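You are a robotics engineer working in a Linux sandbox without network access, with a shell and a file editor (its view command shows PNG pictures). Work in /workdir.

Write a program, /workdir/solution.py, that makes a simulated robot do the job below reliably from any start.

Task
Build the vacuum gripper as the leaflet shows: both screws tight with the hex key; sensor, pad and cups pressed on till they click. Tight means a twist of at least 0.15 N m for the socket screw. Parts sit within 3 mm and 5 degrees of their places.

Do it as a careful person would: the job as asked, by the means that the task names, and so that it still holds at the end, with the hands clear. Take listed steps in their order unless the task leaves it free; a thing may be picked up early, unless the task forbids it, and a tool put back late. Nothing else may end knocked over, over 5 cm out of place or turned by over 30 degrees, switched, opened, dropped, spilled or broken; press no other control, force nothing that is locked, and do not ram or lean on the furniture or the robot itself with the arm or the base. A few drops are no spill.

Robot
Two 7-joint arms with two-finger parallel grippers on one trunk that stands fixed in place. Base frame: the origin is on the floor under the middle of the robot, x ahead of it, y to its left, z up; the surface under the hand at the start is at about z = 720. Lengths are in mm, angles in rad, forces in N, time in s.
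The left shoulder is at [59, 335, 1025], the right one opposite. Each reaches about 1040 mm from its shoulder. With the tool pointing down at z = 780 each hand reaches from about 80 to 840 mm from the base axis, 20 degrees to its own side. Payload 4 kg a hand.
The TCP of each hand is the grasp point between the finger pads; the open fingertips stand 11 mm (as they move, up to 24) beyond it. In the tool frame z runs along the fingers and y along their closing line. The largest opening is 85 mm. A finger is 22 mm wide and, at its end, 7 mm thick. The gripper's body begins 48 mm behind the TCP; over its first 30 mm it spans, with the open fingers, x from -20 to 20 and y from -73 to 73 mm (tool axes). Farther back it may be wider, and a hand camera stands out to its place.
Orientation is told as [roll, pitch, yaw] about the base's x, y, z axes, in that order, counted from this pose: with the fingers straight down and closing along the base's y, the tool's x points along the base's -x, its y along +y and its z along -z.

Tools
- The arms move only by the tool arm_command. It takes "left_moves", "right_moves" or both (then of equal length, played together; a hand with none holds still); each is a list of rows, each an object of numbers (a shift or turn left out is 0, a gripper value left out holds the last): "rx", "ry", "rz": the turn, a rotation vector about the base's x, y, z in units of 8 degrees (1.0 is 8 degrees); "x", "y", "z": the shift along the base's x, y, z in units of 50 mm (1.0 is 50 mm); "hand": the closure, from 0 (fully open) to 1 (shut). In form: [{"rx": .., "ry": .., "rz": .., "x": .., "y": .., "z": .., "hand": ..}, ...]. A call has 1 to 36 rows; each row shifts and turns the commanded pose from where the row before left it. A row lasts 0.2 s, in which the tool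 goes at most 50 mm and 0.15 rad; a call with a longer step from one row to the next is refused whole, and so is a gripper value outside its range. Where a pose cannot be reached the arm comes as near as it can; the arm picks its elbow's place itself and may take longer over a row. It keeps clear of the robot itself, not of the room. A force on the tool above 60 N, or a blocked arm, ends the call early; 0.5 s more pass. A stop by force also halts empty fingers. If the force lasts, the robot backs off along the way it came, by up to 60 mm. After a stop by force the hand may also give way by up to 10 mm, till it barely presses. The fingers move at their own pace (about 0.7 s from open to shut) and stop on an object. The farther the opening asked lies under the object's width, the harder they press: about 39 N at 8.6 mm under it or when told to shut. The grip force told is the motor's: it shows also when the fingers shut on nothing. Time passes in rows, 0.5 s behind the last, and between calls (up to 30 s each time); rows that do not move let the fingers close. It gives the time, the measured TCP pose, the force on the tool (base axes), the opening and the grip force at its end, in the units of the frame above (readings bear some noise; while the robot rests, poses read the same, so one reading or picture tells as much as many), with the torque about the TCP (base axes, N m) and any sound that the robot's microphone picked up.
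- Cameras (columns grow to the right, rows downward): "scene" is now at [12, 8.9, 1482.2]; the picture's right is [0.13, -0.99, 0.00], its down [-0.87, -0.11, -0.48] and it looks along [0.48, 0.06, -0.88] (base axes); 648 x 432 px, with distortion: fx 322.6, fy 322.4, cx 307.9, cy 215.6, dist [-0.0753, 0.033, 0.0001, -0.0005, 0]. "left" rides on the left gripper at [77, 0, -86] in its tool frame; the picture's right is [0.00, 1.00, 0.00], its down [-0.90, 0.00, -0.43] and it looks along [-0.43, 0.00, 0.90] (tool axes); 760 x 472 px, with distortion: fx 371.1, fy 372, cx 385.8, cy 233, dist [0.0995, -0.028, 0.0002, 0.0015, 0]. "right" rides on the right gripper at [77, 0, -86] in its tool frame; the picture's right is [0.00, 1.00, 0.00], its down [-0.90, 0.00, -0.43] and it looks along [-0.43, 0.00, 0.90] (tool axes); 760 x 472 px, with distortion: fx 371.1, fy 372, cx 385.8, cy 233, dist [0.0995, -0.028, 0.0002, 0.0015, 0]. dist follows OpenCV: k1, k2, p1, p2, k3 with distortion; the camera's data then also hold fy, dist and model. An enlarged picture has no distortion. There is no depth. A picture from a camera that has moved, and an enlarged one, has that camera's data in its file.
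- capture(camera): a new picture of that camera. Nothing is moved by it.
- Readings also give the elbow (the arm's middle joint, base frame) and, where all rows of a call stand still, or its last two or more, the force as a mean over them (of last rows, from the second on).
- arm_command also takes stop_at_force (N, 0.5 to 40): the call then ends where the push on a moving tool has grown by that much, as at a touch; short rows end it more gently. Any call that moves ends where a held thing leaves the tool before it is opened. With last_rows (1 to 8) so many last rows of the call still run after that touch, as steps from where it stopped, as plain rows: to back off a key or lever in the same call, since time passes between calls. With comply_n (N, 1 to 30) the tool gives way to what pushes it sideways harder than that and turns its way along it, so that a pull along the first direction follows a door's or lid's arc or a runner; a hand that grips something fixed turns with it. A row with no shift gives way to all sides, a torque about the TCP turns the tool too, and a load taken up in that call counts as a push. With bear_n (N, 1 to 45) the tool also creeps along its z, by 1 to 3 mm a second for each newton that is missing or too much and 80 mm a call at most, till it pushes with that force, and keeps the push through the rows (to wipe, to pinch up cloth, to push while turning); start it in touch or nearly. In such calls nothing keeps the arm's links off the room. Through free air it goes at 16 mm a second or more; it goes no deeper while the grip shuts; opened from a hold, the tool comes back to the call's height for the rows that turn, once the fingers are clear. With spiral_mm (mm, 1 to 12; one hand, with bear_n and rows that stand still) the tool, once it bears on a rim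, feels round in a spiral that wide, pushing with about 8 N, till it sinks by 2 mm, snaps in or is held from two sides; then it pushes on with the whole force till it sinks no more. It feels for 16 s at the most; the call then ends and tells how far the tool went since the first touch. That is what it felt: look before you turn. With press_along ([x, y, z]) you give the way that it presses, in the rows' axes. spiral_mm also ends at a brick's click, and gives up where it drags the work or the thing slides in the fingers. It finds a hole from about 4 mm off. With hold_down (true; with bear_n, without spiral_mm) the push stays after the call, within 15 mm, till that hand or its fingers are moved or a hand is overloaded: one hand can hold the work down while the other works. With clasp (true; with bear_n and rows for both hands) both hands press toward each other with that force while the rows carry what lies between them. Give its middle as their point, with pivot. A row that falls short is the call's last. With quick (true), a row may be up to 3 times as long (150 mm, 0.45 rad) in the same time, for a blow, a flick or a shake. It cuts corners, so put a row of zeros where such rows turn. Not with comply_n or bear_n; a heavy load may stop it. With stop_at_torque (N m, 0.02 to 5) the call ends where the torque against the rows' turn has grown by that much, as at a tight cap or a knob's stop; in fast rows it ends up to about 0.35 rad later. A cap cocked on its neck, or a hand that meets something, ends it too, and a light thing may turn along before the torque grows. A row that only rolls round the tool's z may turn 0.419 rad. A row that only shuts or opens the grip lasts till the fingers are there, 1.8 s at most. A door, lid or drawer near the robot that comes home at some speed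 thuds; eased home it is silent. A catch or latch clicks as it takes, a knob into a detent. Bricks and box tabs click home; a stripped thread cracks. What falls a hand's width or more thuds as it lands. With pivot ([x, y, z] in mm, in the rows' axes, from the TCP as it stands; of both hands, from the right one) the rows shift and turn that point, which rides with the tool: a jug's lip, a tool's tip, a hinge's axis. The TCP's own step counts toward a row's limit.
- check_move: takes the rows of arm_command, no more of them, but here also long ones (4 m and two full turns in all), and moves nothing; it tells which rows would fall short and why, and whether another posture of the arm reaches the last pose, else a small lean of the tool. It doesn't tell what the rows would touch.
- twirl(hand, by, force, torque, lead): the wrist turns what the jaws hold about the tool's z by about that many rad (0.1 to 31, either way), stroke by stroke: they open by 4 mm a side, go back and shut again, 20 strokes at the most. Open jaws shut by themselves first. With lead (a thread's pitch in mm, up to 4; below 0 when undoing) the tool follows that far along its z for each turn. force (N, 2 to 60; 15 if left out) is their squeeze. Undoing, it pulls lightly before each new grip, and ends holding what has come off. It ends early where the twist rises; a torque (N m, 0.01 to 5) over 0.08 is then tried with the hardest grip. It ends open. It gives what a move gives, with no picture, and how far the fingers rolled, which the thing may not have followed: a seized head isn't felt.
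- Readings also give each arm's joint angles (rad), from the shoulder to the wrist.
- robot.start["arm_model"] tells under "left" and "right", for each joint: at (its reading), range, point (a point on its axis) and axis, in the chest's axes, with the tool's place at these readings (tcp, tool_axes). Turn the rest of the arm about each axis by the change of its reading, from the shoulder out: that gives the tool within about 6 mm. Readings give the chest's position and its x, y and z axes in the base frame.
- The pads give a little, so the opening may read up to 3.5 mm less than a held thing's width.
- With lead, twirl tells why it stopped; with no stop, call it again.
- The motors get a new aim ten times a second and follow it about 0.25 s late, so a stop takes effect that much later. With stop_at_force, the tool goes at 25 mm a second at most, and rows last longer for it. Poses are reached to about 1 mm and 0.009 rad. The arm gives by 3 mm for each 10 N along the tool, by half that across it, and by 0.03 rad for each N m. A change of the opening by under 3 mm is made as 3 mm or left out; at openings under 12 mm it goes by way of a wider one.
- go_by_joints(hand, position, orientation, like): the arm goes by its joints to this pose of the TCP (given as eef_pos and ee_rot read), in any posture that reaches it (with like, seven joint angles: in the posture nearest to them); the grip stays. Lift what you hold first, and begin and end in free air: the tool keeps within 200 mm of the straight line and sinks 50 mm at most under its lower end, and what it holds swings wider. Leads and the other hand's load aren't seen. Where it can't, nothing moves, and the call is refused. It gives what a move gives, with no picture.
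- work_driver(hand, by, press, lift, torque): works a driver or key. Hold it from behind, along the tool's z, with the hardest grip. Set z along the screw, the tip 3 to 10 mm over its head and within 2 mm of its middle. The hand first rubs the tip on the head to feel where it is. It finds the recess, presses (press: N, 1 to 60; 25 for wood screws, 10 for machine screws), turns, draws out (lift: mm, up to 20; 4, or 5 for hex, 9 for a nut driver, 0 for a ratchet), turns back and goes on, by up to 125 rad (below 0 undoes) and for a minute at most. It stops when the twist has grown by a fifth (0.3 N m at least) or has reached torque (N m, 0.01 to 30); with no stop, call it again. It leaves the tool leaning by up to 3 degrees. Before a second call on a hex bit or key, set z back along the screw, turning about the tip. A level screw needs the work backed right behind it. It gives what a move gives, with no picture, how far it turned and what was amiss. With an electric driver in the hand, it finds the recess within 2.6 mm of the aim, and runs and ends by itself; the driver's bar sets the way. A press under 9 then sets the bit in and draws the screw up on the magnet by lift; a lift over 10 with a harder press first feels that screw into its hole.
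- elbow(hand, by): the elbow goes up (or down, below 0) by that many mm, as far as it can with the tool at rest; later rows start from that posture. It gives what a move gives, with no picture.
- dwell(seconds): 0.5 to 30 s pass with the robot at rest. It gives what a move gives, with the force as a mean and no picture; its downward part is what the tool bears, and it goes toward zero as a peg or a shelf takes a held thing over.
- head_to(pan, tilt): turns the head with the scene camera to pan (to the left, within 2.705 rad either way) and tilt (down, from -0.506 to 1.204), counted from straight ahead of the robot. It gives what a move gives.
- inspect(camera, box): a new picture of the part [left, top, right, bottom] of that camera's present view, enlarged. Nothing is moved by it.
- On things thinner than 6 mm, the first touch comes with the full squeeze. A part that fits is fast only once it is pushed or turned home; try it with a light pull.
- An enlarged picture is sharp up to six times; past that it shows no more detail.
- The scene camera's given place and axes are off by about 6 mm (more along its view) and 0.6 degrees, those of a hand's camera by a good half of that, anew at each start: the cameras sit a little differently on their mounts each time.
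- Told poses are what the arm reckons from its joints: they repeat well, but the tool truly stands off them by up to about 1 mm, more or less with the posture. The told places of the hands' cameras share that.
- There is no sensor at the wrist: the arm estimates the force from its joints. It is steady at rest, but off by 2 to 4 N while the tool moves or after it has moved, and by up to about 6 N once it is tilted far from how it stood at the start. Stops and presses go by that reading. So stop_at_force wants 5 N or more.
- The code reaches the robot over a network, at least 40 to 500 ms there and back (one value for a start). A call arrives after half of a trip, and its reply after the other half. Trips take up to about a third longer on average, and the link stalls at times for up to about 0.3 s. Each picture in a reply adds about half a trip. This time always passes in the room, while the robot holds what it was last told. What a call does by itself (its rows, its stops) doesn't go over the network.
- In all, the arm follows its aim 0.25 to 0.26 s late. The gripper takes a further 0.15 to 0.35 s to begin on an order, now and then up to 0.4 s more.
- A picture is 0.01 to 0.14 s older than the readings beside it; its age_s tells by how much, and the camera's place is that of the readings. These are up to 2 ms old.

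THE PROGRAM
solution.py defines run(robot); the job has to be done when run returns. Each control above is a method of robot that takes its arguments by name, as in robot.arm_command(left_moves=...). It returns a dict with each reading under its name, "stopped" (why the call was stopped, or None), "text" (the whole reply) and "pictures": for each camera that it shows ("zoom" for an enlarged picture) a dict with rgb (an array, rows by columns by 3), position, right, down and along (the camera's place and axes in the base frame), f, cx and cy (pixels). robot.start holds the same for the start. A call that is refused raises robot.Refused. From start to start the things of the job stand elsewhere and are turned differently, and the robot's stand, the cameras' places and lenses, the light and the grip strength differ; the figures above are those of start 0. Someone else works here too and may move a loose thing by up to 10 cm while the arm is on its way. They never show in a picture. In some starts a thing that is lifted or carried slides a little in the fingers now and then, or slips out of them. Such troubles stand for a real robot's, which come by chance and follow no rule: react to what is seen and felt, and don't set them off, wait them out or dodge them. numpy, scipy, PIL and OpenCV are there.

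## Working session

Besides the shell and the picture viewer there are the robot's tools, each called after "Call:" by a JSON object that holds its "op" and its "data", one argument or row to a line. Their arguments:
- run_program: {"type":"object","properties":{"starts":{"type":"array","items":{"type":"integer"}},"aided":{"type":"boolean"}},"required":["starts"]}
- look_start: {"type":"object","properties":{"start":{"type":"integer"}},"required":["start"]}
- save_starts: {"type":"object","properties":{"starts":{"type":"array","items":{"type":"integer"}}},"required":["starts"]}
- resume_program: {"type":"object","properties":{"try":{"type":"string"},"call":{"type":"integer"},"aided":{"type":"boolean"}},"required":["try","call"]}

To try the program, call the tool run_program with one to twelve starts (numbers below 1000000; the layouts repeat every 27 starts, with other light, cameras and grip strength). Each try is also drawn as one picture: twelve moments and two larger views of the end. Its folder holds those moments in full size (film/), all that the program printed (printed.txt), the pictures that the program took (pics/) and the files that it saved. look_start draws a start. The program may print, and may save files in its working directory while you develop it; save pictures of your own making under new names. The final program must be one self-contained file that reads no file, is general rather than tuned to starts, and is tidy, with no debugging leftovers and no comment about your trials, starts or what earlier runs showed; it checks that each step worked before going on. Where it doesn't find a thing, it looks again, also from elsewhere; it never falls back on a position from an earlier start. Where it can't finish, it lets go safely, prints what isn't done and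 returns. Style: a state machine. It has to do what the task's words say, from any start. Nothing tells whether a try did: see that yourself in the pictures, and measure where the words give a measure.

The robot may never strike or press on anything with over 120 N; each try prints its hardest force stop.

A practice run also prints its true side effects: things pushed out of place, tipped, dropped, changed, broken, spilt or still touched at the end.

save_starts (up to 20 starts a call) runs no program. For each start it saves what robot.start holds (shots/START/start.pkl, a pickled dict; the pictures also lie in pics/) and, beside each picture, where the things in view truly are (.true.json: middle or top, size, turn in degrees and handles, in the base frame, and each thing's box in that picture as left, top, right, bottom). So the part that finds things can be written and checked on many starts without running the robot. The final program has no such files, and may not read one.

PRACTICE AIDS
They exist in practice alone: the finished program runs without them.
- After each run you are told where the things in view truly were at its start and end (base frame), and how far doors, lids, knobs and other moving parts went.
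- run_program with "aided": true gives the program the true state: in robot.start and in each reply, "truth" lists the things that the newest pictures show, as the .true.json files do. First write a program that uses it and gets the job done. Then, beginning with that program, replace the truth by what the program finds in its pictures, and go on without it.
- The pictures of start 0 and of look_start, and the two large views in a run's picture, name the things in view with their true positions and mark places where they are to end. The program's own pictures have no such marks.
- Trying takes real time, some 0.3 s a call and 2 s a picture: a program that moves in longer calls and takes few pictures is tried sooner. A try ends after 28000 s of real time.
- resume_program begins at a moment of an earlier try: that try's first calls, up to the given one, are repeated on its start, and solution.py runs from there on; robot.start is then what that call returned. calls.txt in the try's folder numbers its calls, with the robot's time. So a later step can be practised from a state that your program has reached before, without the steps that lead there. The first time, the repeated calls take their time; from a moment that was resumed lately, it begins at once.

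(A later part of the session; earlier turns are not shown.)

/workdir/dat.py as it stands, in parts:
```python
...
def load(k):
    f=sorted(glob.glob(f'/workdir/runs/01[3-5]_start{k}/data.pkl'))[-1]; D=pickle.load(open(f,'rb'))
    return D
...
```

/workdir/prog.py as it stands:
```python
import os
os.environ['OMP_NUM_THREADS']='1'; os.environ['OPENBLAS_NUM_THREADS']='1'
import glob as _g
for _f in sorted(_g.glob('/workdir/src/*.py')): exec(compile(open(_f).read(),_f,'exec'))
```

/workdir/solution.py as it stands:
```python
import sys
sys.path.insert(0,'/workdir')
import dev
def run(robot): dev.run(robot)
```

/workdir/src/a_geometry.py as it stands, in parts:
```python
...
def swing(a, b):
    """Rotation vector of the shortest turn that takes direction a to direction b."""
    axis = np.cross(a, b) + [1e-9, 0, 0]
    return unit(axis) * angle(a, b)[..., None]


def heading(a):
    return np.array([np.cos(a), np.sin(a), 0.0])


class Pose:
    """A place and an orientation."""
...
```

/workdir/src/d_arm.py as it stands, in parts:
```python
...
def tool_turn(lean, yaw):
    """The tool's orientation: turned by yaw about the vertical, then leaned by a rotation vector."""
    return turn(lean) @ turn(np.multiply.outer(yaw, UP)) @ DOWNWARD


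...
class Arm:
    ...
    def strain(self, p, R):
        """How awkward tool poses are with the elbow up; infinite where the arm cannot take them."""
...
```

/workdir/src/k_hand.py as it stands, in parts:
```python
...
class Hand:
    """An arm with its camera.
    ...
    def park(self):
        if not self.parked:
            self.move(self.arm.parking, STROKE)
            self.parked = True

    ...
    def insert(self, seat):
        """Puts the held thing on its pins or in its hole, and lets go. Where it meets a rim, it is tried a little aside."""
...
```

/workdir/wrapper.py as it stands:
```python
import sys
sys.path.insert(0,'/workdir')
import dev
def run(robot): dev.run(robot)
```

```bash
cd /workdir && cat > lg <<'EOF'
#!/bin/bash
# lg run from to [width]
awk -v a=$2 -v b=$3 '$1>=a && $1<=b' runs/$1/log.txt | grep -v -E " go | = |will_be_shut_in|\[\] -> \[|let_go|measure_work|   \. \[| recognise | sightings |  hover |  pick | choose | recover |!! " | sed -E 's/ +/ /g; s/(plan|unblock) \[left right\] /\1 /; s/ \[\[<.*\]\] / .. /' | awk '{k=$3 $4 $5; if(k!=p || $3!="plan")print; p=k}' | cut -c1-${4:-150}
EOF
for x in "11 495 528" "14 295 325" "17 345 376"; do set -- $x; echo "== $1"; ./lg 018_start$1 $2 $3 150 | grep -v plan; done
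```

```text
== 11
 496 845.3 refit screw 0.92 moved [ 1.1 -0.3 -0.2] turned0.5 err[ 1.2 -0.3 0.8] tilt81
 497 847.8 feel left <378.9 -37.4 746.4 t135@-178 y2> step=5 -> 0.37 at[379.5 -37.2 746.3] F[ 0.7 -1.1 1.5] op22.0 
 497 847.8 settle left <378.9 -37.4 746.4 t135@-178 y2> 0.70 -> None off[ 0.6 0.2 -0.1] 
 498 849.0 set_width left 4.00 -> None op11.6 gf27.9 F[ 0.8 -1.1 1.5] 
 500 851.5 insert 
 500 851.5 insert L screw at (-21, 0)
 502 856.0 still_holds L -> True op11.6 gf28.4 
 503 856.0 refit screw 0.73 moved [-0.4 0.1 -0. ] turned0.4 err[-0.8 -0.3 2.1] tilt0
 503 856.0 measure_grip L -> 0.47 <-11.5 -0.1 43.8 t144@-0 y-180> screw[621.2 -81.3 817.1] op11.60 err[-0.8 -0.3 2.1] tilt0 
 504 856.0 refit plate 0.64 moved [ 0.1 0.2 -0.3] turned0.2 err[-1.6 1.4 -0.3] tilt0
 505 858.0 feel left <607.3 -86.4 823.5 t144@20 y20> step=5 -> -0.24 at[608.6 -87.2 823.3] F[0.9 0.1 0.2] op11.6 
 508 861.0 settle left <607.3 -86.4 823.5 t144@20 y20> 0.35 -> None off[ 0.4 -0.1 0.7] 
 509 862.6 feel left <607.3 -86.4 809.3 t144@20 y20> step=3 -> -0.61 at[606.3 -86. 808.7] F[1. 0.3 2.2] op11.6 
 509 862.6 lower L <607.3 -86.4 809.3 t144@20 y20> 10.20 -> True 
 510 863.8 set_width left 22.00 -> None op22.4 gf0.0 F[0.3 0.8 2.3] 
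 511 865.1 check 
 513 866.2 refit screw 0.25 moved [0.6 0.6 0.5] turned0.5 err[-2. -1. -1.5] tilt17
 513 866.2 sits_right L None -> False 
 516 869.1 refit screw 0.16 moved [-2.3 0.1 0.2] turned0.9 err[-5. -1.6 -1.9] tilt17
 516 869.1 sits_right L [v516] -> False 
 518 875.2 . elbow {'hand': 'left', 'by': 200} [540.2 -25.5 881.6] F [ 1.4 -0.6 -0.4]
 520 876.3 refit screw 0.12 moved [-0.2 0.8 -0.3] turned0.3 err[-2.8 -0.9 -2.3] tilt17
 520 876.3 sits_right L [v520] -> False 
 520 876.3 PRINT check: the screw at (-21, 0) does not sit right
 520 876.3 make_sure screw[622.3 -80.6 777. ]
 527 886.2 locate R screw [622.3 -80.6 777. ] screw[622.3 -80.6 777. ] -> <621.6 -82.5 765.6 t18@45 y-1> err[-0.1 -0.2 0.8] tilt17 cpu3.1
 527 886.2 pick 
== 14
 296 545.1 settle right <700.0 -334.5 744.6 t127@-92 y-92> 0.70 -> None off[0.3 0.3 0.3] 
 297 546.5 set_width right 4.00 -> None op12.7 gf28.7 F[-1.8 1. -2.9] 
 299 549.0 insert 
 299 549.0 insert R screw at (21, 0)
 301 554.2 still_holds R -> True op12.7 gf28.2 
 302 554.2 refit screw 0.96 moved [ 0.2 -0.3 -0.7] turned0.7 err[ 0.7 -0.3 0.4] tilt1
 302 554.2 measure_grip R -> 0.96 <4.6 0.0 42.4 t152@180 y-180> screw[615.7 -30.3 819.4] op12.70 err[ 0.7 -0.3 0.4] tilt1 
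 303 554.2 refit plate 0.73 moved [ 0.4 -0.5 -0.1] turned0.2 err[ 0. 1. -0.7] tilt0
 304 556.2 feel right <627.0 -41.9 820.7 t153@135 y-45> step=5 -> 0.54 at[626.6 -41.6 821.2] F[ 0.8 -1.5 -3. ] op12.7 
 307 559.2 settle right <627.0 -41.9 820.7 t153@135 y-45> 0.35 -> None off[-0.1 0.2 0.5] 
 308 560.6 feel right <627.0 -41.9 809.5 t153@135 y-45> step=3 -> -0.40 at[626.3 -42.9 809.1] F[ 1.2 -0.2 -2.7] op12.7 
 308 560.6 lower R <627.0 -41.9 809.5 t153@135 y-45> 7.20 -> True 
 309 561.8 set_width right 22.00 -> None op22.1 gf0.1 F[ 1.1 0. -3.2] 
 310 563.0 check 
 312 564.1 refit screw 0.39 moved [0.6 0.7 1.3] turned0.1 err[-0.4 -1.4 8. ] tilt0
 312 564.1 sits_right R None -> False 
 315 567.6 refit screw 0.33 moved [0.4 1.5 1.2] turned0.4 err[-0.5 -0.5 7.8] tilt0
 315 567.6 sits_right R [v315] -> False 
 318 570.5 refit screw 0.28 moved [ 0. 0.1 -0.5] turned0.0 err[-0.9 -2. 6.2] tilt0
 318 570.5 sits_right R [v318] -> False 
 318 570.5 PRINT check: the screw at (21, 0) does not sit right
 318 570.5 make_sure screw[616.1 -31. 776.7]
== 17
 345 713.2 refit screw 0.98 moved [ 1.4 0.6 -0.1] turned0.2 err[1.1 0.2 0.3] tilt81
 346 716.5 feel left <431.2 -68.8 746.9 t135@-122 y58> step=5 -> 0.32 at[431.5 -68.7 747.1] F[0.5 3.2 1.6] op21.6 
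 346 716.5 settle left <431.2 -68.8 746.9 t135@-122 y58> 0.70 -> None off[0.3 0.1 0.2] 
 347 718.9 set_width left 4.00 -> None op11.6 gf27.6 F[0.1 5. 4. ] 
 349 721.8 insert 
 349 721.8 insert L screw at (21, 0)
 351 727.6 still_holds L -> True op11.6 gf27.1 
 352 727.6 refit screw 0.63 moved [0.3 0.4 0. ] turned0.4 err[1.7 1.2 2.1] tilt4
 352 727.6 measure_grip L -> 0.50 <-10.5 -0.3 45.5 t144@-0 y-180> screw[666.7 -29.8 817.1] op11.60 err[1.7 1.2 2.1] tilt4 
 353 727.6 refit plate 0.67 moved [-0.1 -0.1 0.5] turned0.1 err[0.9 3.4 0.2] tilt0
 354 730.6 feel left <648.9 -30.2 824.8 t144@1 y-0> step=5 -> 0.19 at[649.4 -30.7 825. ] F[ 0.1 1.5 -1.9] op11.6 
 357 734.2 settle left <648.9 -30.2 824.8 t144@1 y-0> 0.35 -> None off[ 0.2 0.3 -0.1] 
 358 736.0 feel left <648.9 -30.2 810.6 t144@1 y-0> step=3 -> 1.42 at[650.5 -30.4 812. ] F[1.7 1.7 0.6] op11.6 
 358 736.0 lower L <648.9 -30.2 810.6 t144@1 y-0> 10.20 -> True 
 359 737.4 set_width left 22.00 -> None op21.6 gf0.1 F[-0.3 1.6 -2. ] 
 360 739.1 check 
 362 740.4 refit screw 0.44 moved [-0.6 1.5 -0.4] turned0.5 err[ 2.4 0.9 -0.9] tilt12
 362 740.4 sits_right L None -> False 
 365 743.8 refit screw 0.26 moved [-0.4 0.6 -2. ] turned0.5 err[ 2.5 0. -2.5] tilt12
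 365 743.8 sits_right L [v365] -> False 
 368 748.5 refit screw 0.26 moved [-0.8 0. -2.6] turned0.4 err[ 2.1 -0.6 -3.1] tilt12
 368 748.5 sits_right L [v368] -> False 
 368 748.5 PRINT check: the screw at (21, 0) does not sit right
 368 748.5 make_sure screw[666.9 -29.6 777.5]
```

```bash
cd /workdir && python3 t20.py screw '018_*' | cut -c1-220
```

```text
(no output)
```

```bash
cd /workdir && cat t20.py; for d in runs/018_*; do echo "== $d"; awk '/insert [LR] screw/{on=1} on&&/measure_grip|lower|refit screw|sits_right/{print} /fasten|does not sit/{on=0}' $d/log.txt | sed -E 's/ +/ /g' | awk '/measure_grip/{g=$1" "$4" "$7" "$8" "$9" "$10" "$(NF-1)" "$NF} /lower/{print g" | "$5,$6,$7,$8,$10,$12} /refit screw/{r=$5" "$(NF-3)" "$(NF-2)" "$(NF-1)" "$NF} /sits_right/{print "      -> "$NF, r}' ; done | cut -c1-150
```

```text
import re,glob,sys
import numpy as np
kind=sys.argv[1]
for f in sorted(glob.glob('runs/%s_start*/log.txt'%sys.argv[2])):
    L=open(f).read().split('\n'); cur=None
    for l in L:
        m=re.search(r' insert ([LR]) (\w+)(.*)',l)
        if m or re.search(r' choose $',l):
            if cur: print(cur)
            cur=None
            if m and m[2]==kind: cur=f"{f[5:-8].replace('_start','_'):7s}{l.split()[0]:>5} {m[1]}{m[3].replace(' at ','').replace(', ',',')}"
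        elif cur:
            m=re.search(r'feel \w+ <(\S+) (\S+) (\S+) t(\d+).* step=([35]) -> (\S+) at\[ *(\S+) +(\S+) +(\S+) *\]',l)
            if m:
                d=np.array([float(m[i]) for i in (7,8,9)])-[float(m[i]) for i in (1,2,3)]
                cur+=f' {"t"+m[4] if m[5]=="5" else ""}({d[0]:.1f},{d[1]:.1f},{d[2]:.1f})' + ('*' if 'stopped' in prev else '')
            m=re.search(r"spiral_mm.*\[ *(\S+) +(\S+) +(\S+) *\] F",l)
            if m: cur+=' W'
            m=re.search(r'refit '+kind+r' (\S+) moved \[ *(\S+) +(\S+) +(\S+) *\].*?(tilt\d+)?$',l)
            if m: last=f' m{m[1]} z{m[4]} {m[5] or ""}'
            if 'sits_right' in l: cur+=last+(' OK' if 'True' in l else ' NO')
            if 'PRINT' in l: cur+=' !'+l.split('PRINT')[1][-22:]
        prev=l
    if cur: print(cur)
== runs/018_start0
345 L <-10.5 -0.0 44.8 t144@-0 2.4] tilt5 | <647.6 -30.4 812.4 t144@0 7.20 True
      -> True 0.72 err[-0.9 -0.5 0.4] tilt0
434 L <-7.7 0.1 41.5 t144@0 -0.8] tilt3 | <604.8 -29.8 805.0 t144@-1 10.20 True
      -> True 0.75 err[-1. -0.7 0.6] tilt0
== runs/018_start10
304 L <8.1 0.5 47.4 t152@-180 -0.1] tilt2 | <626.3 31.1 809.5 t152@-136 13.70 True
      -> True 0.91 err[0.1 0.3 0.1] tilt0
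345 L <-7.5 0.2 41.7 t144@0 0.1] tilt1 | <559.0 8.5 808.4 t144@39 7.20 True
      -> True 0.66 err[-0.4 0.2 0.6] tilt0
== runs/018_start11
462 L <-14.6 -0.1 39.9 t134@-0 -0.4] tilt2 | <645.9 -81.0 808.6 t134@0 7.20 True
      -> True 0.74 -0.3 1. ] tilt0
503 L <-11.5 -0.1 43.8 t144@-0 2.1] tilt0 | <607.3 -86.4 809.3 t144@20 10.20 True
      -> False 0.25 err[-2. -1. -1.5] tilt17
      -> False 0.16 err[-5. -1.6 -1.9] tilt17
      -> False 0.12 err[-2.8 -0.9 -2.3] tilt17
539 R <0.3 -0.3 46.4 t172@1 0.9] tilt1 | <616.2 -81.1 810.1 t172@-0 13.70 True
      -> True 0.98 err[-0.6 -0.4 0.5] tilt0
== runs/018_start12
358 R <-7.7 0.1 40.9 t144@0 1.5] tilt0 | <629.3 -93.4 808.6 t144@135 7.20 True
      -> True 0.74 1.6 -0.2 1.2] tilt0
403 L <-8.0 0.3 41.2 t144@0 0.9] tilt2 | <554.7 -80.8 808.4 t144@-0 7.20 True
      -> False 0.11 -1.3 1. ] tilt0
      -> False 0.17 err[-45.5 -1.1 0.5] tilt0
      -> False 0.13 err[-44. -1.4 -1.7] tilt0
== runs/018_start13
318 R <-11.3 0.0 44.3 t144@0 2.3] tilt0 | <599.3 19.3 812.6 t144@0 7.20 True
      -> True 0.72 0.2 -0.3 0.8] tilt0
432 R <-8.2 0.2 42.0 t144@0 1.8] tilt1 | <557.0 24.2 809.2 t144@-16 7.20 True
      -> True 0.74 0.1 -0.2 0.8] tilt0
== runs/018_start14
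302 R <4.6 0.0 42.4 t152@180 0.4] tilt1 | <627.0 -41.9 809.5 t153@135 7.20 True
      -> False 0.39 -1.4 8. ] tilt0
      -> False 0.33 err[-0.5 -0.5 7.8] tilt0
      -> False 0.28 err[-0.9 -2. 6.2] tilt0
379 L <-7.7 -0.2 41.3 t144@-0 1.1] tilt1 | <555.0 -29.8 805.4 t144@0 10.20 True
      -> True 0.75 0.7 1. ] tilt0
== runs/018_start15
335 L <-10.2 0.1 45.4 t144@0 -0.2] tilt6 | <625.5 -64.1 812.9 t144@-120 7.20 False
344 L <-9.6 0.3 45.8 t145@0 0.1] tilt6 | <625.1 -65.2 813.0 t145@-120 7.20 True
      -> True 0.75 err[0.3 0.7 0.2] tilt0
391 L <-7.8 0.0 42.2 t144@0 -0.2] tilt1 | <555.6 -80.7 805.9 t144@1 10.20 True
      -> True 0.74 err[-0.2 -0.1 0.1] tilt0
== runs/018_start16
344 L <-9.4 0.0 45.4 t145@0 ] tilt5 | <647.0 -79.6 812.7 t145@-0 7.20 False
353 L <-9.3 0.1 45.4 t145@0 1.5] tilt6 | <649.1 -79.5 813.0 t145@-0 7.20 True
      -> True 0.72 err[0.1 0. 0.9] tilt0
702 L <-10.2 0.3 43.6 t144@0 0.9] tilt1 | <606.5 -79.5 808.5 t144@0 10.20 True
      -> True 0.75 err[-0.2 0. 0.7] tilt0
== runs/018_start17
352 L <-10.5 -0.3 45.5 t144@-0 2.1] tilt4 | <648.9 -30.2 810.6 t144@1 10.20 True
      -> False 0.44 2.4 0.9 -0.9] tilt12
      -> False 0.26 2.5 0. -2.5] tilt12
      -> False 0.26 2.1 -0.6 -3.1] tilt12
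390 R <-4.3 0.1 47.4 t180@102 0.9] tilt1 | <669.8 -30.5 811.1 t180@15 13.70 True
      -> True 0.76 err[-0.4 -0.4 0.6] tilt0
661 L <-7.8 -0.2 42.1 t144@-0 1.2] tilt2 | <606.8 -36.0 809.0 t144@18 7.20 True
      -> True 0.75 err[0.1 0.7 0.9] tilt0
== runs/018_start19
319 R <-12.4 0.1 44.2 t144@0 0.4] tilt2 | <698.8 -79.8 813.3 t144@-0 7.20 True
      -> True 0.72 err[-1.1 -0.4 0.8] tilt0
364 R <-8.1 0.2 41.1 t144@0 0.8] tilt0 | <656.0 -73.9 808.3 t144@-19 7.20 True
      -> True 0.72 err[-1.2 -0. 0.8] tilt0
== runs/018_start4
394 L <-10.5 0.2 45.1 t144@0 1.5] tilt4 | <624.8 -15.6 812.7 t144@-120 7.20 True
      -> True 0.75 -0.4 -0. ] tilt0
418 R <-15.3 -0.0 40.0 t135@-0 0.6] tilt1 | <560.4 -17.0 809.2 t135@-45 7.20 True
      -> True 0.74 err[-1. 0.6 0.6] tilt0
== runs/018_start8
316 R <-21.2 0.2 38.8 t126@0 -0.2] tilt1 | <625.3 -47.2 810.3 t126@120 7.20 True
      -> True 0.70 0.5 -0.2 0.1] tilt0
354 L <-8.4 -0.1 41.9 t143@-0 -0.2] tilt0 | <554.3 -30.1 805.9 t143@0 10.20 True
      -> True 0.75 err[-0.9 -0.1 0.9] tilt0
```

```bash
cd /workdir && ./lg 018_start14 318 350 170; ls runs/018_start12/o04[01]* runs/018_start14/o03[012]*
```

```text
 318 570.5 refit screw 0.28 moved [ 0. 0.1 -0.5] turned0.0 err[-0.9 -2. 6.2] tilt0
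 318 570.5 sits_right R [v318] -> False 
 318 570.5 PRINT check: the screw at (21, 0) does not sit right
 318 570.5 make_sure screw[616.1 -31. 776.7]
 327 580.7 locate R screw [616.1 -31. 776.7] screw[616.1 -31. 776.7] -> <617.7 -29.0 755.2 t3@-152 y-0> err[ 0.1 -0.4 0.2] tilt0 cpu6.9
 327 580.7 plan screw[617.1 -29.4 770.2] .. -> [5.90 (right at <617.7 -29.0 755.2 t3@-152 y-152> tool <619.6 -28.0 803.8 t177@28 y28> w13 way1) (right at <616.1 -31.1 763
 327 580.7 pick 
 330 597.2 refit screw 0.99 moved [ 0. 0.1 -0. ] turned0.1 err[ 0.1 -0.3 0.2] tilt0
 331 600.5 feel right <619.6 -28.0 803.8 t177@29 y28> step=5 -> 0.08 at[620.2 -28.8 803.9] F[-0.2 -2.3 -1.2] op22.1 
 333 602.5 settle right <619.6 -28.0 803.8 t177@29 y28> 0.70 -> None off[-0. -0.4 0.2] 
 334 603.7 set_width right 4.00 -> None op12.7 gf27.5 F[ 0.5 -2.5 -2.3] 
 336 606.2 . arm_command {} stopped in row 4 (right hand): the held thing left the tool; the commanded pose is now the measured one [619.9 -27.3 847.7] F [ 1.1 -1.1 -2.1]
 336 606.2 PRINT pick: the fingers have closed further on the part
 337 607.3 still_holds R -> False op4.1 gf0.0 
 338 608.7 make_sure screw[616.1 -31. 776.7]
 347 619.5 locate R screw [616.1 -31. 776.7] screw[616.1 -31. 776.7] -> <617.0 -30.0 762.6 t2@-160 y-0> err[ 0.6 -0.2 0.6] tilt0 cpu7.3
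 347 619.5 fasten 
 347 619.5 plan screw[ 480.5 -219.3 727.8] .. -> [inf None None] cpu3.6
 347 619.5 unblock screw[ 480.5 -219.3 727.8] [[<574.1 -31.1 763.1 t0@155 y0> 0.00] [<574.1 -31.1 766.6 t0@155 y0> 0.88] [<574.1 -31.1 769.6 t0@155 y0> 1.62]]
 347 619.5 plan screw[ 480.5 -219.3 727.8] .. daring=1.50 -> [inf None None] cpu4.4
 347 619.5 pick 
 350 639.3 refit screw 0.93 moved [-0.3 0.5 -0.1] turned0.5 err[ 0.2 0.2 -0.3] tilt96
runs/018_start12/o0403_screw.jpg
runs/018_start12/o0404_plate.jpg
runs/018_start12/o0413_screw.jpg
runs/018_start12/o0416_screw.jpg
runs/018_start14/o0302_screw.jpg
runs/018_start14/o0303_plate.jpg
runs/018_start14/o0312_screw.jpg
runs/018_start14/o0315_screw.jpg
runs/018_start14/o0318_screw.jpg
runs/018_start14/o0324_find_screw.jpg
runs/018_start14/o0327_find_screw.jpg
```

```bash
cd /workdir && awk '$1>=926 && $1<=937' runs/018_start15/log.txt | sed -E 's/ +/ /g' | cut -c1-330 | grep -v "!!" | head -24; grep -n "" runs/018_start15/calls.txt | sed -n 929,934p | cut -c1-300
```

```text
 926 1882.4 . arm_command {} heard: snap [545.7 -31.1 845.7] F [-3.6 2.5 22.9]
 928 1884.7 = press True 
 928 1884.7 = fasten choose 
 928 1884.7 choose 
 928 1884.7 plan [left right] cup[ 312. -103. 729.1] [[<546.9 -131.1 804.8 t0@-176 y1> 0.00]] -> [5.36 (left at <319.5 -97.8 727.2 t78@-145 y35> tool <300.6 -111.0 746.7 t138@35 y-145> w20 way1) (left at <546.9 -131.1 804.8 t0@-176 y79> tool <549.5 -117.0 831.3 t144@-101 y-101> w20 way1)] 
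 928 1884.7 = choose pick 
 928 1884.7 pick 
 928 1884.7 pick L cup[ 312. -103. 729.1] (left at <319.5 -97.8 727.2 t78@-145 y35> tool <300.6 -111.0 746.7 t138@35 y-145> w20 way1)
 930 1889.4 PRINT pick: the left arm did not get to its goal (None)
 930 1889.4 recover 
 930 1889.4 = recover choose 
 930 1889.4 choose 
 930 1889.4 plan [left right] cup[ 312. -103. 729.1] [[<546.9 -131.1 804.8 t0@-176 y1> 0.00]] -> [5.36 (left at <319.5 -97.8 727.2 t78@-145 y35> tool <300.6 -111.0 746.7 t138@35 y-145> w20 way1) (left at <546.9 -131.1 804.8 t0@-176 y79> tool <549.5 -117.0 831.3 t144@-101 y-101> w20 way1)] 
 930 1889.4 = choose pick 
 930 1889.4 pick 
 930 1889.4 pick L cup[ 312. -103. 729.1] (left at <319.5 -97.8 727.2 t78@-145 y35> tool <300.6 -111.0 746.7 t138@35 y-145> w20 way1)
 932 1891.2 PRINT pick: the left arm did not get to its goal (None)
 932 1891.2 recover 
 932 1891.2 = recover choose 
 932 1891.2 choose 
 932 1891.2 plan [left right] cup[ 312. -103. 729.1] [[<546.9 -131.1 804.8 t0@-176 y1> 0.00]] -> [5.36 (left at <319.5 -97.8 727.2 t78@-145 y35> tool <300.6 -111.0 746.7 t138@35 y-145> w20 way1) (left at <546.9 -131.1 804.8 t0@-176 y79> tool <549.5 -117.0 831.3 t144@-101 y-101> w20 way1)] 
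 932 1891.2 = choose pick 
 932 1891.2 pick 
 932 1891.2 pick L cup[ 312. -103. 729.1] (left at <319.5 -97.8 727.2 t78@-145 y35> tool <300.6 -111.0 746.7 t138@35 y-145> w20 way1)
929:929 1888.6 s arm_command
930:930 1889.4 s arm_command
931:931 1890.3 s arm_command
932:932 1891.2 s arm_command
933:933 1892.0 s arm_command
934:934 1892.9 s arm_command
```

```bash
cd /workdir && awk '$1>=649 && $1<=662' runs/018_start4/log.txt | sed -E 's/ +/ /g' | cut -c1-260 | grep -v "!!" | head -24; echo; awk '$1>=626 && $1<=640' runs/018_start17/log.txt | sed -E 's/ +/ /g' | cut -c1-220 | grep -v "!!" | head -24
```

```text
 649 1492.8 recognise key [v646 v649] [ 574.9 -450.2 805.2] -> <575.4 -448.3 723.3 t4@-129 y1> 0.82
 649 1492.8 locate R key [ 574.9 -450.2 805.2] key[ 574.9 -450.2 805.2] -> <575.4 -448.3 723.3 t4@-129 y1> cpu1.0
 649 1492.8 = choose choose 
 649 1492.8 choose 
 649 1492.8 plan [left right] sensor[594.6 338.2 728.2] [[<594.3 -82.5 766.2 t0@-96 y-0> 0.00] [<594.3 -82.5 769.7 t0@-96 y-0> 0.88]] -> [9.28 (right at <609.4 346.5 728.5 t91@-150 y30> tool <575.7 327.4 744.7 t125@30 y30> w16 way1) (right at <594.3 -82.5 766.
 649 1492.8 = choose pick 
 649 1492.8 pick 
 649 1492.8 pick R sensor[594.6 338.2 728.2] (right at <609.4 346.5 728.5 t91@-150 y30> tool <575.7 327.4 744.7 t125@30 y30> w16 way1)
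 650 1500.6 go right [[<559.4 -504.5 921.3 t180@-132 y22> 45] [<543.8 189.3 840.0 t125@30 y30> 45] [<543.8 309.3 770.7 t125@30 y30> 45]] 25.00 -> None q[ 1.4 1.2 0.5 1.3 -1.1 -0.2 0.4] 
 651 1502.5 . elbow {'hand': 'right', 'by': 200} [543.4 310. 771. ] F [-0.2 -1. 0.3]
 653 1503.5 refit sensor 0.96 moved [-0.8 0.8 -0.1] turned0.8 err[-1.2 -0. 0.1] tilt90
 654 1506.8 feel right <575.0 328.0 744.5 t125@30 y30> step=5 -> 0.60 at[574.1 329.6 745.6] F[-0.7 -1.5 0.5] op25.1 
 656 1508.7 settle right <575.0 328.0 744.5 t125@30 y30> 0.70 -> None off[ 0.1 -0.2 -0.2] 
 657 1510.6 set_width right 7.00 -> None op16.1 gf27.2 F[-0.6 -0.8 1.2] 
 659 1513.0 go right [[<575.0 328.0 789.5 t125@30 y30> 12]] -> None q[ 1.1 1.2 0.1 1.2 -1.3 -0.4 1. ] 
 659 1513.0 = pick carry 
 659 1513.0 insert 
 659 1513.0 insert R sensor at (0, -53)
 659 1513.0 hover R [[<594.3 -82.5 766.2 t0@-96 y-0> 0.00] [<594.3 -82.5 769.7 t0@-96 y-0> 0.88]] 32.50
 659 1513.0 PRINT insert: there is no free way
 659 1513.0 recover 
 660 1514.3 still_holds R -> True op16.1 gf27.3 
 660 1514.3 lay_down R list24
 660 1514.3 hover R list24 35

 626 1213.5 . elbow {'hand': 'left', 'by': 200} [ 526.4 -281.8 771. ] F [ 0.1 3.8 -0.1]
 628 1214.8 refit screw 1.00 moved [ 1.8 0.7 -0.2] turned0.1 err[1.7 0.9 0.7] tilt81
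 629 1217.9 feel left <516.2 -315.9 744.4 t126@-107 y-107> step=5 -> -0.53 at[ 515.5 -316.4 744.4] F[ 0.9 3.4 -0.6] op21.6 
 631 1221.1 settle left <516.2 -315.9 744.4 t126@-107 y-107> 0.70 -> None off[-0.4 -0.4 -0.2] 
 632 1222.5 set_width left 4.00 -> None op12.7 gf32.1 F[ 0.4 3.8 -0.3] 
 634 1225.5 go left [[<516.2 -315.9 789.4 t126@-107 y-107> 12]] -> None q[ 0.6 1.3 -0.3 0.9 -0.9 0.9 1.8] 
 634 1225.5 = pick carry 
 634 1225.5 insert 
 634 1225.5 insert L screw at (-21, 0)
 634 1225.5 hover L [[<625.0 -29.7 764.0 t0@-117 y0> 0.00] [<625.0 -29.7 767.5 t0@-117 y0> 0.88] [<625.0 -29.7 770.5 t0@-117 y0> 1.62]] 35.70
 634 1225.5 PRINT insert: there is no free way
 634 1225.5 recover 
 635 1226.9 still_holds L -> True op12.7 gf32.3 
 635 1226.9 lay_down L list48
 635 1226.9 hover L list48 35
 636 1235.0 go left [[<516.8 -195.7 810.0 t126@-107 y-107> 35] [<403.1 7.9 810.0 t126@60 y60> 35] [<403.1 -112.1 780.0 t126@60 y60> 35]] None -> None q[ 1.5 1.6 1.3 0.7 -0.5 1.8 -1.9] 
 637 1237.7 . elbow {'hand': 'left', 'by': 200} [ 403.5 -113.2 780.8] F [ 0.3 0.1 -1.9]
 638 1239.2 still_holds L -> True op12.7 gf31.1 
 639 1239.2 refit screw 0.90 moved [-0.2 0.2 0. ] turned0.6 err[ 0. -0.3 0.2] tilt82
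 639 1239.2 measure_grip L -> 0.38 <7.4 -0.3 45.1 t152@-180 y180> screw[416. -90.3 762.2] op12.70 err[ 0. -0.3 0.2] tilt82 
 639 1239.2 = hover (left at <423.5 -76.8 724.6 t81@-120 y-120> tool <403.1 -112.1 745.0 t126@60 y60> w13 way1) 
 640 1242.1 feel left <403.4 -112.2 745.3 t126@60 y60> step=5 -> 0.14 at[ 403.2 -112.8 745.4] F[ 0.4 -0.8 -1.9] op12.7 
```

```bash
cd /workdir && cat > exp_body.py <<'EOF'
import sys
sys.path.insert(0,'/workdir')
import prog as P, numpy as np, pickle
def run(robot):
    out=[]
    L,R=P.Hand(robot,'left'),P.Hand(robot,'right')
    L.other,R.other=R,L
    L.park(); R.park()
    arm=L.arm
    texts=set()
    for z in (960,1040):
      for y in range(-400,301,100):
        line=''
        for x in range(60,341,40):
            w=np.array([x,y,z],float); best=None
            for az in (0.,-0.7,0.7):
                ax=np.sin(0.75)*P.heading(az)-np.cos(0.75)*P.UP
                p=w+309.5*ax
                for yaw in np.arange(0,6.28,0.4):
                    Rm=P.tool_turn(P.swing(-P.UP,ax),yaw); s=float(arm.strain(p,Rm))
                    if best is None or s<best[0]: best=(s,P.Pose(p,Rm))
            if not np.isfinite(best[0]): line+='  - '; continue
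            rows=arm.rows([(best[1],45)])
            if len(rows)>36: line+='  L '; continue
            t=robot.check_move(left_moves=rows)['text']
            ok='every row is in reach' in t
            line+='  . ' if ok else '  X '
            out.append((w,best[0],t))
        print(z,f'{y:5d}',line)
    pickle.dump(out,open('body.pkl','wb'))
EOF
cp exp_body.py solution.py
```

```text
(no output)
```

Call:
{"op": "run_program", "data": {
  "starts": [1]
}}

```text
start 1: the program ran to its end; ended at 27 s after 63 calls; force stops 0; side effects: none; picture: runs/019_start1/film.png
truly, at the start (base frame, mm): flange gasket middle [534.0, -188.0, 736.0], turned -92.0 degrees; gripper plate middle [467.0, -116.0, 748.0], turned 65.0 degrees; stem spring middle [632.0, -56.0, 728.0], turned -10.0 degrees; guide collar middle [534.0, 397.0, 725.0], turned -84.0 degrees; stem spring middle [611.0, 154.0, 734.0], turned -121.0 degrees; guide collar middle [604.0, -114.0, 731.0], turned -179.0 degrees; stem spring middle [390.0, 140.0, 728.0], turned -28.0 degrees; guide collar middle [459.0, 47.0, 725.0], turned -109.0 degrees; stem spring middle [701.0, 202.0, 734.0], turned 84.0 degrees; guide collar middle [678.0, 299.0, 731.0], turned -101.0 degrees; lifting pad middle [698.0, -9.0, 733.0], turned 159.0 degrees; cell sensor middle [670.0, 69.0, 728.0], turned 39.0 degrees; socket screw middle [500.0, -306.0, 725.0], turned 115.0 degrees; socket screw middle [647.0, -89.0, 725.0], turned 62.0 degrees; suction cup middle [609.0, 398.0, 729.0], turned -134.0 degrees; suction cup middle [479.0, 95.0, 729.0], turned 130.0 degrees
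truly, at the end (base frame, mm): flange gasket middle [534.0, -188.0, 736.0], turned -92.0 degrees; gripper plate middle [467.0, -116.0, 748.0], turned 65.0 degrees; stem spring middle [632.0, -56.0, 728.0], turned -10.0 degrees; guide collar middle [534.0, 397.0, 725.0], turned -84.0 degrees; stem spring middle [611.0, 154.0, 734.0], turned -121.0 degrees; guide collar middle [604.0, -114.0, 731.0], turned -179.0 degrees; stem spring middle [390.0, 140.0, 728.0], turned -28.0 degrees; guide collar middle [459.0, 47.0, 725.0], turned -109.0 degrees; stem spring middle [701.0, 202.0, 734.0], turned 84.0 degrees; guide collar middle [678.0, 299.0, 731.0], turned -101.0 degrees; lifting pad middle [698.0, -9.0, 733.0], turned 159.0 degrees; cell sensor middle [670.0, 69.0, 728.0], turned 39.0 degrees; socket screw middle [500.0, -306.0, 725.0], turned 115.0 degrees; socket screw middle [647.0, -89.0, 725.0], turned 62.0 degrees; suction cup middle [609.0, 398.0, 729.0], turned -134.0 degrees; suction cup middle [479.0, 95.0, 729.0], turned 130.0 degrees
960  -400   -   -   -   -   -   -   -   - 
960  -300   X   X   X   .   .   .   .   . 
960  -200   X   .   .   .   .   .   .   . 
960  -100   X   .   .   .   .   .   .   . 
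960     0   -   -   .   .   .   .   .   . 
960   100   -   -   -   -   -   -   -   . 
960   200   -   -   -   -   -   -   -   - 
960   300   -   -   -   -   -   -   -   - 
1040  -400   -   -   -   -   -   -   -   - 
1040  -300   X   X   X   .   .   .   .   . 
1040  -200   .   .   .   .   .   .   .   . 
1040  -100   .   .   .   .   .   .   .   . 
1040     0   -   -   -   .   .   .   .   . 
1040   100   -   -   -   -   -   -   -   . 
1040   200   -   -   -   -   -   -   -   - 
1040   300   -   -   -   -   -   -   -   -
```

```bash
cd /workdir && cp wrapper.py solution.py && python3 - <<'EOF'
import pickle
o=pickle.load(open('runs/019_start1/body.pkl','rb'))
for w,s,t in o:
    if 'every row' not in t: print(w,round(s,1),t[:260].replace('\n',' | '))
EOF
cat t17.py | head -50
```

```text
[  60. -300.  960.] 0.2 left hand would fall short: row 13, 14 (row 13: the arm would meet the other arm; short by 20.0 mm and 0.035 rad; no clear posture reaches the last pose from here; it does with the tool turned by [-0.244, 0.454, 0.105] rad about the base axes)
[ 100. -300.  960.] 0.2 left hand would fall short: row 14 (row 14: the arm would meet the other arm; short by 44.0 mm and 0.105 rad; no clear posture reaches the last pose from here; it does with the tool turned by [-0.209, 0.122, -0.087] rad about the base axes)
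[ 140. -300.  960.] 0.2 left hand would fall short: row 14 (row 14: the arm would meet the other arm; short by 23.0 mm and 0.052 rad; no clear posture reaches the last pose from here; it does with the tool turned by [-0.192, -0.07, -0.175] rad about the base axes)
[  60. -200.  960.] 0.2 left hand would fall short: row 13 (row 13: the arm would meet the robot's body; short by 42.0 mm and 0.105 rad; no clear posture reaches the last pose from here; it does with the tool turned by [-0.244, 0.454, 0.105] rad about the base axes)
[  60. -100.  960.] 0.3 left hand would fall short: row 11 (row 11: the arm would meet the robot's body; short by 40.0 mm and 0.122 rad; no clear posture reaches the last pose from here; it does with the tool turned by [-0.244, 0.454, 0.105] rad about the base axes)
[  60. -300. 1040.] 0.2 left hand would fall short: row 13, 14 (row 13: the arm would meet the other arm; short by 15.0 mm and 0.035 rad; no clear posture reaches the last pose from here; it does with the tool turned by [-0.209, 0.122, -0.087] rad about the base axes)
[ 100. -300. 1040.] 0.2 left hand would fall short: row 13 (row 13: the arm would meet the other arm; short by 45.0 mm and 0.105 rad; no clear posture reaches the last pose from here; it does with the tool turned by [-0.209, 0.122, -0.087] rad about the base axes)
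[ 140. -300. 1040.] 0.2 left hand would fall short: row 13 (row 13: the arm would meet the other arm; short by 27.0 mm and 0.07 rad; no clear posture reaches the last pose from here; it does with the tool turned by [-0.192, -0.07, -0.175] rad about the base axes)
from dat import *
import sys
from multiprocessing import Pool
LF=pickle.load(open('leaf.pkl','rb')); TH=pickle.load(open('things.pkl','rb'))
class Rb: start=None
arms=[Arm(Rb,'left'),Arm(Rb,'right')]
def desc(v):
    l,y=lean_and_yaw(v.tool.R); return f"{v.arm.name[0]} lean{np.degrees(np.linalg.norm(l)):.0f} tw{wrap(y-v.arm.azimuth(v.tool.p)-np.pi):.1f}"
def one(k):
    B=Bench(Pose(CAL[k]['left'][0]),Pose(*LF[k])); B.things=[Thing(KINDS[n],Pose(p,R)) for n,p,R in TH[k]]+[Thing(KINDS['key'],B.stand@KEY_HOME)]
    plate=B.stand+UP*PLATE_LEVEL; out=[]; N=0; T0=time.time()
    for seat in SEATS:
        L=[t for t in B.things if t.kind is seat.kind and not t.seat]
        if not L: continue
        t=L[0]; log=[]; t0=time.time()
        for i in range(4):
            c,a,b=plan(B,arms,t,seat.goals(plate))
            if a is None: log.append('NO PLAN ways=%d'%len(ways_out(B.bare_skin(t.kind.shape,t.pose),B.obstacles(t)))); break
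            N+=1; log.append(f"[{c:.1f} tilt{np.degrees(t.pose.tilt):.0f} {desc(a)} w{len(a.way)} -> {desc(b)} z{b.pose.p[2]-seat.pose(plate).p[2]:.1f}]"); p0=B.stand.local(t.middle); t.pose=b.pose
            if i==0: c0=c; q=p0
            if t.pose.p[2]>TABLE+40: break
        if len(sys.argv)>1 or 'NO' in log[-1] or c0>(8 if seat.kind.name not in('screw','sensor') else 15) or time.time()-t0>8 or seat.name=="screw at (21, 0)": out.append(f"{k} {seat.name} from {np.round(B.stand.local(t.middle) if 'NO' in log[0] else q)} {' '.join(log)} t{time.time()-t0:.1f}")
        t.pose=plate@Pose(seat.place); t.seat=seat.name
    return '\n'.join(out+[f'{k}: {N} carries {time.time()-T0:.0f}s'])
for r in Pool(2).imap(one,[int(x) for x in sys.argv[1:]] or K): print(r,flush=True)
```

```bash
cd /workdir && for s in 0 4 11 13 14 10; do echo "== $s"; grep -E "measure_key|drive R|work_driver|PRINT|tip |= drive|pick R key|insert R key|lower R" runs/018_start$s/log.txt | awk '/pick R key/{on=1} on{print} /sensor/{exit}' | grep -v '\. \[' | sed -E 's/ +/ /g; s/\{.*\}//; s/ t[0-9]+@-?[0-9]+ y-?[0-9]+//g' | cut -c1-110 | head -42; done 2>/dev/null | head -170
```

```text
== 0
 444 765.9 pick R key[ 625.3 -450.3 802.5] (right at <625.6 -450.3 723.0> tool <625.2 -450.3 817.4> w16 way1)
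 460 793.3 tip 1.00 [-1.4 0.2 93.3]
 460 793.3 measure_key R -> None <-1.4 0.2 93.3> 
 460 793.3 drive R screw[665.2 -30.3 776.9]
 466 861.4 . work_driver  turned: 11.764 [664.8 -30.6 883.4] F [-1.6 -1.9 0.3]
 470 913.4 . work_driver  turned: 7.365 [665.5 -30.9 884.3] F [-0.4 -2. -2.6]
 474 977.1 . work_driver  turned: 12.636 [665.4 -30.4 882. ] F [-0.6 -1.1 -1.8]
 478 1025.4 . work_driver  turned: 5.812|stopped: the twist has grown [665.2 -30.5 875.2] F [-1.1 -1.6 -1. ]
 479 1026.6 = drive True 
 487 1039.0 tip 1.00 [-2.2 0.7 95.2]
 487 1039.0 measure_key R -> None <-2.2 0.7 95.2> 
 487 1039.0 drive R screw[622.9 -30.2 776.9]
 492 1112.5 . work_driver  turned: 10.332 [622.1 -30.8 890.8] F [-0.6 -2.4 -1.3]
 496 1164.1 . work_driver  turned: 8.395 [623.6 -30.7 889.3] F [-0.7 -0.3 -2.4]
 500 1216.8 . work_driver  turned: 8.395 [623.7 -30.9 888. ] F [ 0.4 -0.1 -2. ]
 504 1276.1 . work_driver  turned: 9.844|stopped: the twist has grown [624. -30.6 879.9] F [ 2.2 -1.6 -2.2]
 505 1277.3 = drive False 
 513 1288.7 tip 0.52 [ -6.5 6.5 104.7]
 513 1288.7 measure_key R -> None <-2.2 0.7 104.7> 
 513 1288.7 PRINT tighten: the key has slid in the fingers
 520 1297.6 tip 0.53 [ -6.4 6.3 104.7]
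 520 1297.6 measure_key R -> None <-2.2 0.7 104.7> 
 520 1297.6 insert R key at (-20, -420)
 521 1300.7 PRINT return_key: the fingers have closed further on the part
 529 1309.0 pick R key[ 521. -354.6 727.7] (right at <512.6 -275.6 723.7> tool <523.0 -377.3 742.3> w70 way1)
 536 1327.8 insert R key at (-20, -420)
 542 1338.0 lower R <624.6 -437.8 828.9> 30.00 -> False 
 548 1344.4 lower R <624.6 -439.4 828.9> 30.00 -> False 
 554 1350.9 lower R <624.6 -436.2 828.9> 30.00 -> False 
 558 1355.2 lower R <626.0 -438.6 828.9> 30.00 -> False 
 564 1361.5 lower R <623.2 -438.6 828.9> 30.00 -> False 
 568 1365.8 lower R <626.0 -437.0 828.9> 30.00 -> False 
 574 1372.2 lower R <623.2 -437.0 828.9> 30.00 -> False 
 578 1376.5 lower R <626.0 -440.2 828.9> 30.00 -> False 
 581 1379.8 lower R <623.2 -440.2 828.9> 30.00 -> False 
 587 1387.0 lower R <626.0 -435.4 828.9> 30.00 -> True 
 595 1396.2 pick R key[ 626.4 -447.6 802.3] (right at <626.4 -450.6 722.9> tool <626.4 -447.1 817.2> w16 way1)
 609 1419.9 tip 1.00 [-2. 0.7 93.4]
 609 1419.9 measure_key R -> None <-2.0 0.7 93.4> 
 609 1419.9 drive R screw[622.9 -30.2 776.9]
 615 1448.0 . work_driver  turned: 0.07|stopped: the twist has grown [624.1 -29.3 873.2] F [ 0.7 -1.6 -2.3]
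 616 1449.2 = drive True 
== 4
 426 681.1 pick R key[ 575. -449. 802.9] (right at <575.3 -449.1 723.4> tool <575.0 -448.9 817.8> w16 way1)
 440 703.8 tip 1.00 [-1.5 -0.4 93.4]
 440 703.8 measure_key R -> None <-1.5 -0.4 93.4> 
 440 703.8 drive R screw[615.5 -30.8 777. ]
 445 771.6 . work_driver  turned: 11.414 [614.7 -29.9 883.6] F [-0.1 -0.1 0.2]
 448 820.8 . work_driver  turned: 8.395 [614.7 -31.2 883.3] F [0.1 0. 0.9]
 452 871.4 . work_driver  turned: 8.395 [614.7 -30.7 880. ] F [-1.1 -0.6 -1.5]
 456 931.4 . work_driver  turned: 9.495|stopped: the twist has grown [615.2 -29.7 873. ] F [ 1. -2. 0.]
 457 932.5 = drive True 
 465 946.0 tip 0.91 [-2.7 0.3 92.7]
 465 946.0 measure_key R -> None <-2.7 0.3 92.7> 
 465 946.0 drive R screw[572.8 -29.5 777.1]
 473 1008.9 . work_driver  turned: 0.0|stopped: the bit has found no recess [574.1 -29.3 888.6] F [-2.2 -2. 7.
 474 1010.1 = drive False 
 482 1022.5 tip 0.74 [-3.3 -0.1 96.3]
 482 1022.5 measure_key R -> None <-3.3 -0.1 96.3> 
 482 1022.5 PRINT tighten: the key has slid in the fingers
 489 1030.6 tip 0.74 [-3.2 -0.1 96.5]
 489 1030.6 measure_key R -> None <-3.2 -0.1 96.5> 
 489 1030.6 insert R key at (-20, -420)
 495 1040.8 lower R <578.5 -449.8 822.5> 30.00 -> True 
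 503 1048.0 pick R key[ 577.7 -450. 803. ] (right at <574.4 -449.6 723.6> tool <578.3 -450.1 817.9> w16 way1)
 520 1073.0 tip 1.00 [ 1.5 0.5 93.4]
 520 1073.0 measure_key R -> None <1.5 0.5 93.4> 
 520 1073.0 drive R screw[572.8 -29.5 777.1]
 528 1147.6 . work_driver  turned: 6.65 [572.5 -30.7 886.3] F [-1.2 -0.6 0.4]
 531 1199.8 . work_driver  turned: 7.348 [572.7 -29.9 887. ] F [ 0.7 -0.9 -1.5]
 533 1264.0 . work_driver  turned: 14.19 [572.2 -29.9 883.9] F [-1.3 -0.4 -0.7]
 536 1292.3 . work_driver  turned: 3.578|stopped: the twist has grown [572.8 -29.9 877.9] F [-1.7 -0.8 3.3]
 537 1293.5 = drive False 
 543 1306.2 !! measure_key Slipped the fingers have closed further on the part
 543 1306.2 PRINT tighten: the fingers have closed further on the part
 563 1337.5 pick R key[287.9 -12.9 728.3] (right at <252.5 -84.1 727.4> tool <296.9 5.3 741.6> w70 way1)
 571 1351.7 insert R key at (-20, -420)
 572 1354.5 PRINT return_key: the fingers have closed further on the part
 605 1412.9 pick R key[ 574.9 -446.6 803. ] (right at <574.7 -449.1 723.5> tool <574.9 -446.1 817.9> w16 way1)
 620 1435.4 tip 1.00 [ 1.3 -0.2 93.9]
 620 1435.4 measure_key R -> None <1.3 -0.2 93.9> 
 620 1435.4 drive R screw[572.8 -29.5 777.1]
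 627 1464.0 . work_driver  turned: 0.087|stopped: the twist has grown [571.9 -30.3 873.9] F [0.2 0.1 1.1]
 628 1465.2 = drive True 
 635 1474.7 tip 1.00 [ 0.7 -0.2 94.3]
== 11
 549 914.3 pick R key[ 624.2 -500.1 803.2] (right at <623.7 -500.7 723.7> tool <624.3 -500.0 818.1> w16 way1)
 563 936.3 tip 1.00 [ 0.3 -0.2 94.3]
 563 936.3 measure_key R -> None <0.3 -0.2 94.3> 
 563 936.3 drive R screw[664.2 -80.8 777.3]
 570 1010.9 . work_driver  turned: 10.14 [666.2 -80.2 888.6] F [ 0.1 -0.1 -0.6]
 574 1062.2 . work_driver  turned: 8.221 [664.6 -80.4 887.9] F [-1. -0.6 -1.5]
 578 1113.8 . work_driver  turned: 7.365 [664.6 -79.3 889.8] F [-0.8 -1.5 -1.3]
 582 1169.9 . work_driver  turned: 0.0|stopped: the bit has found no recess [665. -76.8 894.5] F [-1.6 -0.7 5.
 583 1171.2 = drive False 
 591 1182.2 tip 1.00 [ -0.3 -0.1 106.2]
 591 1182.2 measure_key R -> None <-0.3 -0.1 106.2> 
 591 1182.2 PRINT tighten: the key has slid in the fingers
 598 1190.5 tip 0.00 [ -4.4 -12.3 106.4]
 598 1190.5 measure_key R -> None <-0.3 -0.1 106.4> 
 598 1190.5 insert R key at (-20, -420)
 604 1201.2 lower R <625.1 -500.5 832.4> 30.00 -> True 
 612 1209.0 pick R key[ 624.1 -500.8 802.8] (right at <622.8 -500.6 723.3> tool <624.4 -500.8 817.7> w16 way1)
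 627 1231.9 tip 1.00 [ 2.5 -0.4 93.5]
 627 1231.9 measure_key R -> None <2.5 -0.4 93.5> 
 627 1231.9 drive R screw[664.2 -80.8 777.3]
 632 1294.4 . work_driver  turned: 11.589 [664.9 -80. 880.7] F [-0.5 -2.5 -1.7]
 634 1335.7 . work_driver  turned: 4.416|stopped: the twist has grown [666.1 -82.2 875.3] F [ 0.1 -0.2 0.2]
 635 1336.8 = drive True 
 643 1348.7 tip 1.00 [ 3.8 -0.3 95.4]
 643 1348.7 measure_key R -> None <3.8 -0.3 95.4> 
 643 1348.7 PRINT tighten: the key has slid in the fingers
 650 1357.3 tip 1.00 [ 3.7 -0.3 95.2]
 650 1357.3 measure_key R -> None <3.7 -0.3 95.2> 
 650 1357.3 insert R key at (-20, -420)
 656 1367.5 lower R <621.2 -500.7 821.2> 30.00 -> True 
 664 1375.4 pick R key[ 621.5 -496.8 802.5] (right at <623.4 -500.2 723.1> tool <621.1 -496.2 817.4> w16 way1)
 678 1397.1 tip 1.00 [ 2.3 0. 93.6]
 678 1397.1 measure_key R -> None <2.3 0.0 93.6> 
 678 1397.1 drive R screw[623.1 -80.9 777.7]
 684 1462.7 . work_driver  turned: 11.938 [623.6 -80.7 885.1] F [-2.3 -0.1 -1.4]
 687 1529.0 . work_driver  turned: 13.509 [622.6 -80.4 882.1] F [-0.4 -0.2 -1.5]
 690 1578.2 . work_driver  turned: 8.395 [621.8 -80.5 879.7] F [ 0.3 0. -0.6]
 693 1604.5 . work_driver  turned: 4.206|stopped: the twist has grown [624.1 -80.3 873.4] F [ 0.8 -0.2 -0.2]
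 694 1605.7 = drive True 
 702 1620.3 tip 1.00 [ 2.1 -0.6 93.4]
 702 1620.3 measure_key R -> None <2.1 -0.6 93.4> 
 702 1620.3 insert R key at (-20, -420)
== 13
 442 934.4 pick R key[ 575.2 -400.1 802.2] (right at <575.6 -400.1 722.7> tool <575.1 -400.1 817.1> w16 way1)
 456 957.1 tip 1.00 [-0.6 0.5 92.8]
 456 957.1 measure_key R -> None <-0.6 0.5 92.8> 
 456 957.1 drive R screw[616. 19.3 777.1]
 463 1024.3 . work_driver  turned: 4.032 [616.7 18.5 886.8] F [-0.4 0.2 0. ]
 467 1090.0 . work_driver  turned: 0.0|stopped: the bit has found no recess [618.3 20.5 884.7] F [-1.1 0.5 1.1
 468 1091.1 = drive False 
 469 1094.3 !! measure_key Slipped the fingers have closed further on the part
 469 1094.3 PRINT tighten: the fingers have closed further on the part
 493 1140.5 pick R key[ 266.9 -221. 746.9] (right at <266.9 -221.1 826.4> tool <265.1 -201.6 775.1> w6.4 way1)
 513 1184.5 pick R key[303.4 81.7 728.5] (right at <234.5 121.3 727.5> tool <322.7 70.6 741.1> w70 way1)
 523 1205.2 insert R key at (-20, -420)
 530 1217.2 lower R <576.4 -387.8 828.5> 30.00 -> False 
 536 1223.0 lower R <576.4 -389.4 828.5> 30.00 -> False 
 542 1228.8 lower R <576.4 -386.2 828.5> 30.00 -> False 
 547 1233.6 lower R <577.8 -388.6 828.5> 30.00 -> False 
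 553 1239.4 lower R <575.0 -388.6 828.5> 30.00 -> False 
 559 1245.2 lower R <577.8 -387.0 828.5> 30.00 -> False 
 563 1249.0 lower R <575.0 -387.0 828.5> 30.00 -> False 
 566 1251.9 lower R <577.8 -390.2 828.5> 30.00 -> False 
 572 1257.8 lower R <575.0 -390.2 828.5> 30.00 -> False 
 578 1263.5 lower R <577.8 -385.4 828.5> 30.00 -> False 
 584 1269.3 lower R <575.0 -385.4 828.5> 30.00 -> False 
 590 1275.2 lower R <576.4 -391.0 828.5> 30.00 -> False 
 596 1281.0 lower R <576.4 -384.6 828.5> 30.00 -> False 
 602 1286.8 lower R <579.2 -387.8 828.5> 30.00 -> False 
 607 1291.6 lower R <573.6 -387.8 828.5> 30.00 -> False 
 613 1297.4 lower R <579.2 -389.4 828.5> 30.00 -> False 
 619 1303.2 lower R <573.6 -389.4 828.5> 30.00 -> False 
 625 1309.0 lower R <579.2 -386.2 828.5> 30.00 -> False 
 630 1313.8 lower R <573.6 -386.2 828.5> 30.00 -> False 
 635 1318.6 lower R <577.8 -391.8 828.5> 30.00 -> False 
 640 1323.5 lower R <575.0 -391.8 828.5> 30.00 -> False 
 646 1329.5 lower R <577.8 -383.8 828.5> 30.00 -> False 
 651 1335.2 lower R <575.0 -383.8 828.5> 30.00 -> True 
 659 1343.4 pick R key[ 575.8 -397.1 803.1] (right at <575.8 -399.8 723.6> tool <575.9 -396.6 817.9> w16 way1)
 676 1367.4 tip 1.00 [ 0.5 0. 93.1]
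 676 1367.4 measure_key R -> None <0.5 0.0 93.1> 
 676 1367.4 drive R screw[616. 19.3 777.1]
 684 1441.8 . work_driver  turned: 9.844 [615.3 20.5 887.7] F [-2.4 -1.2 0.3]
```

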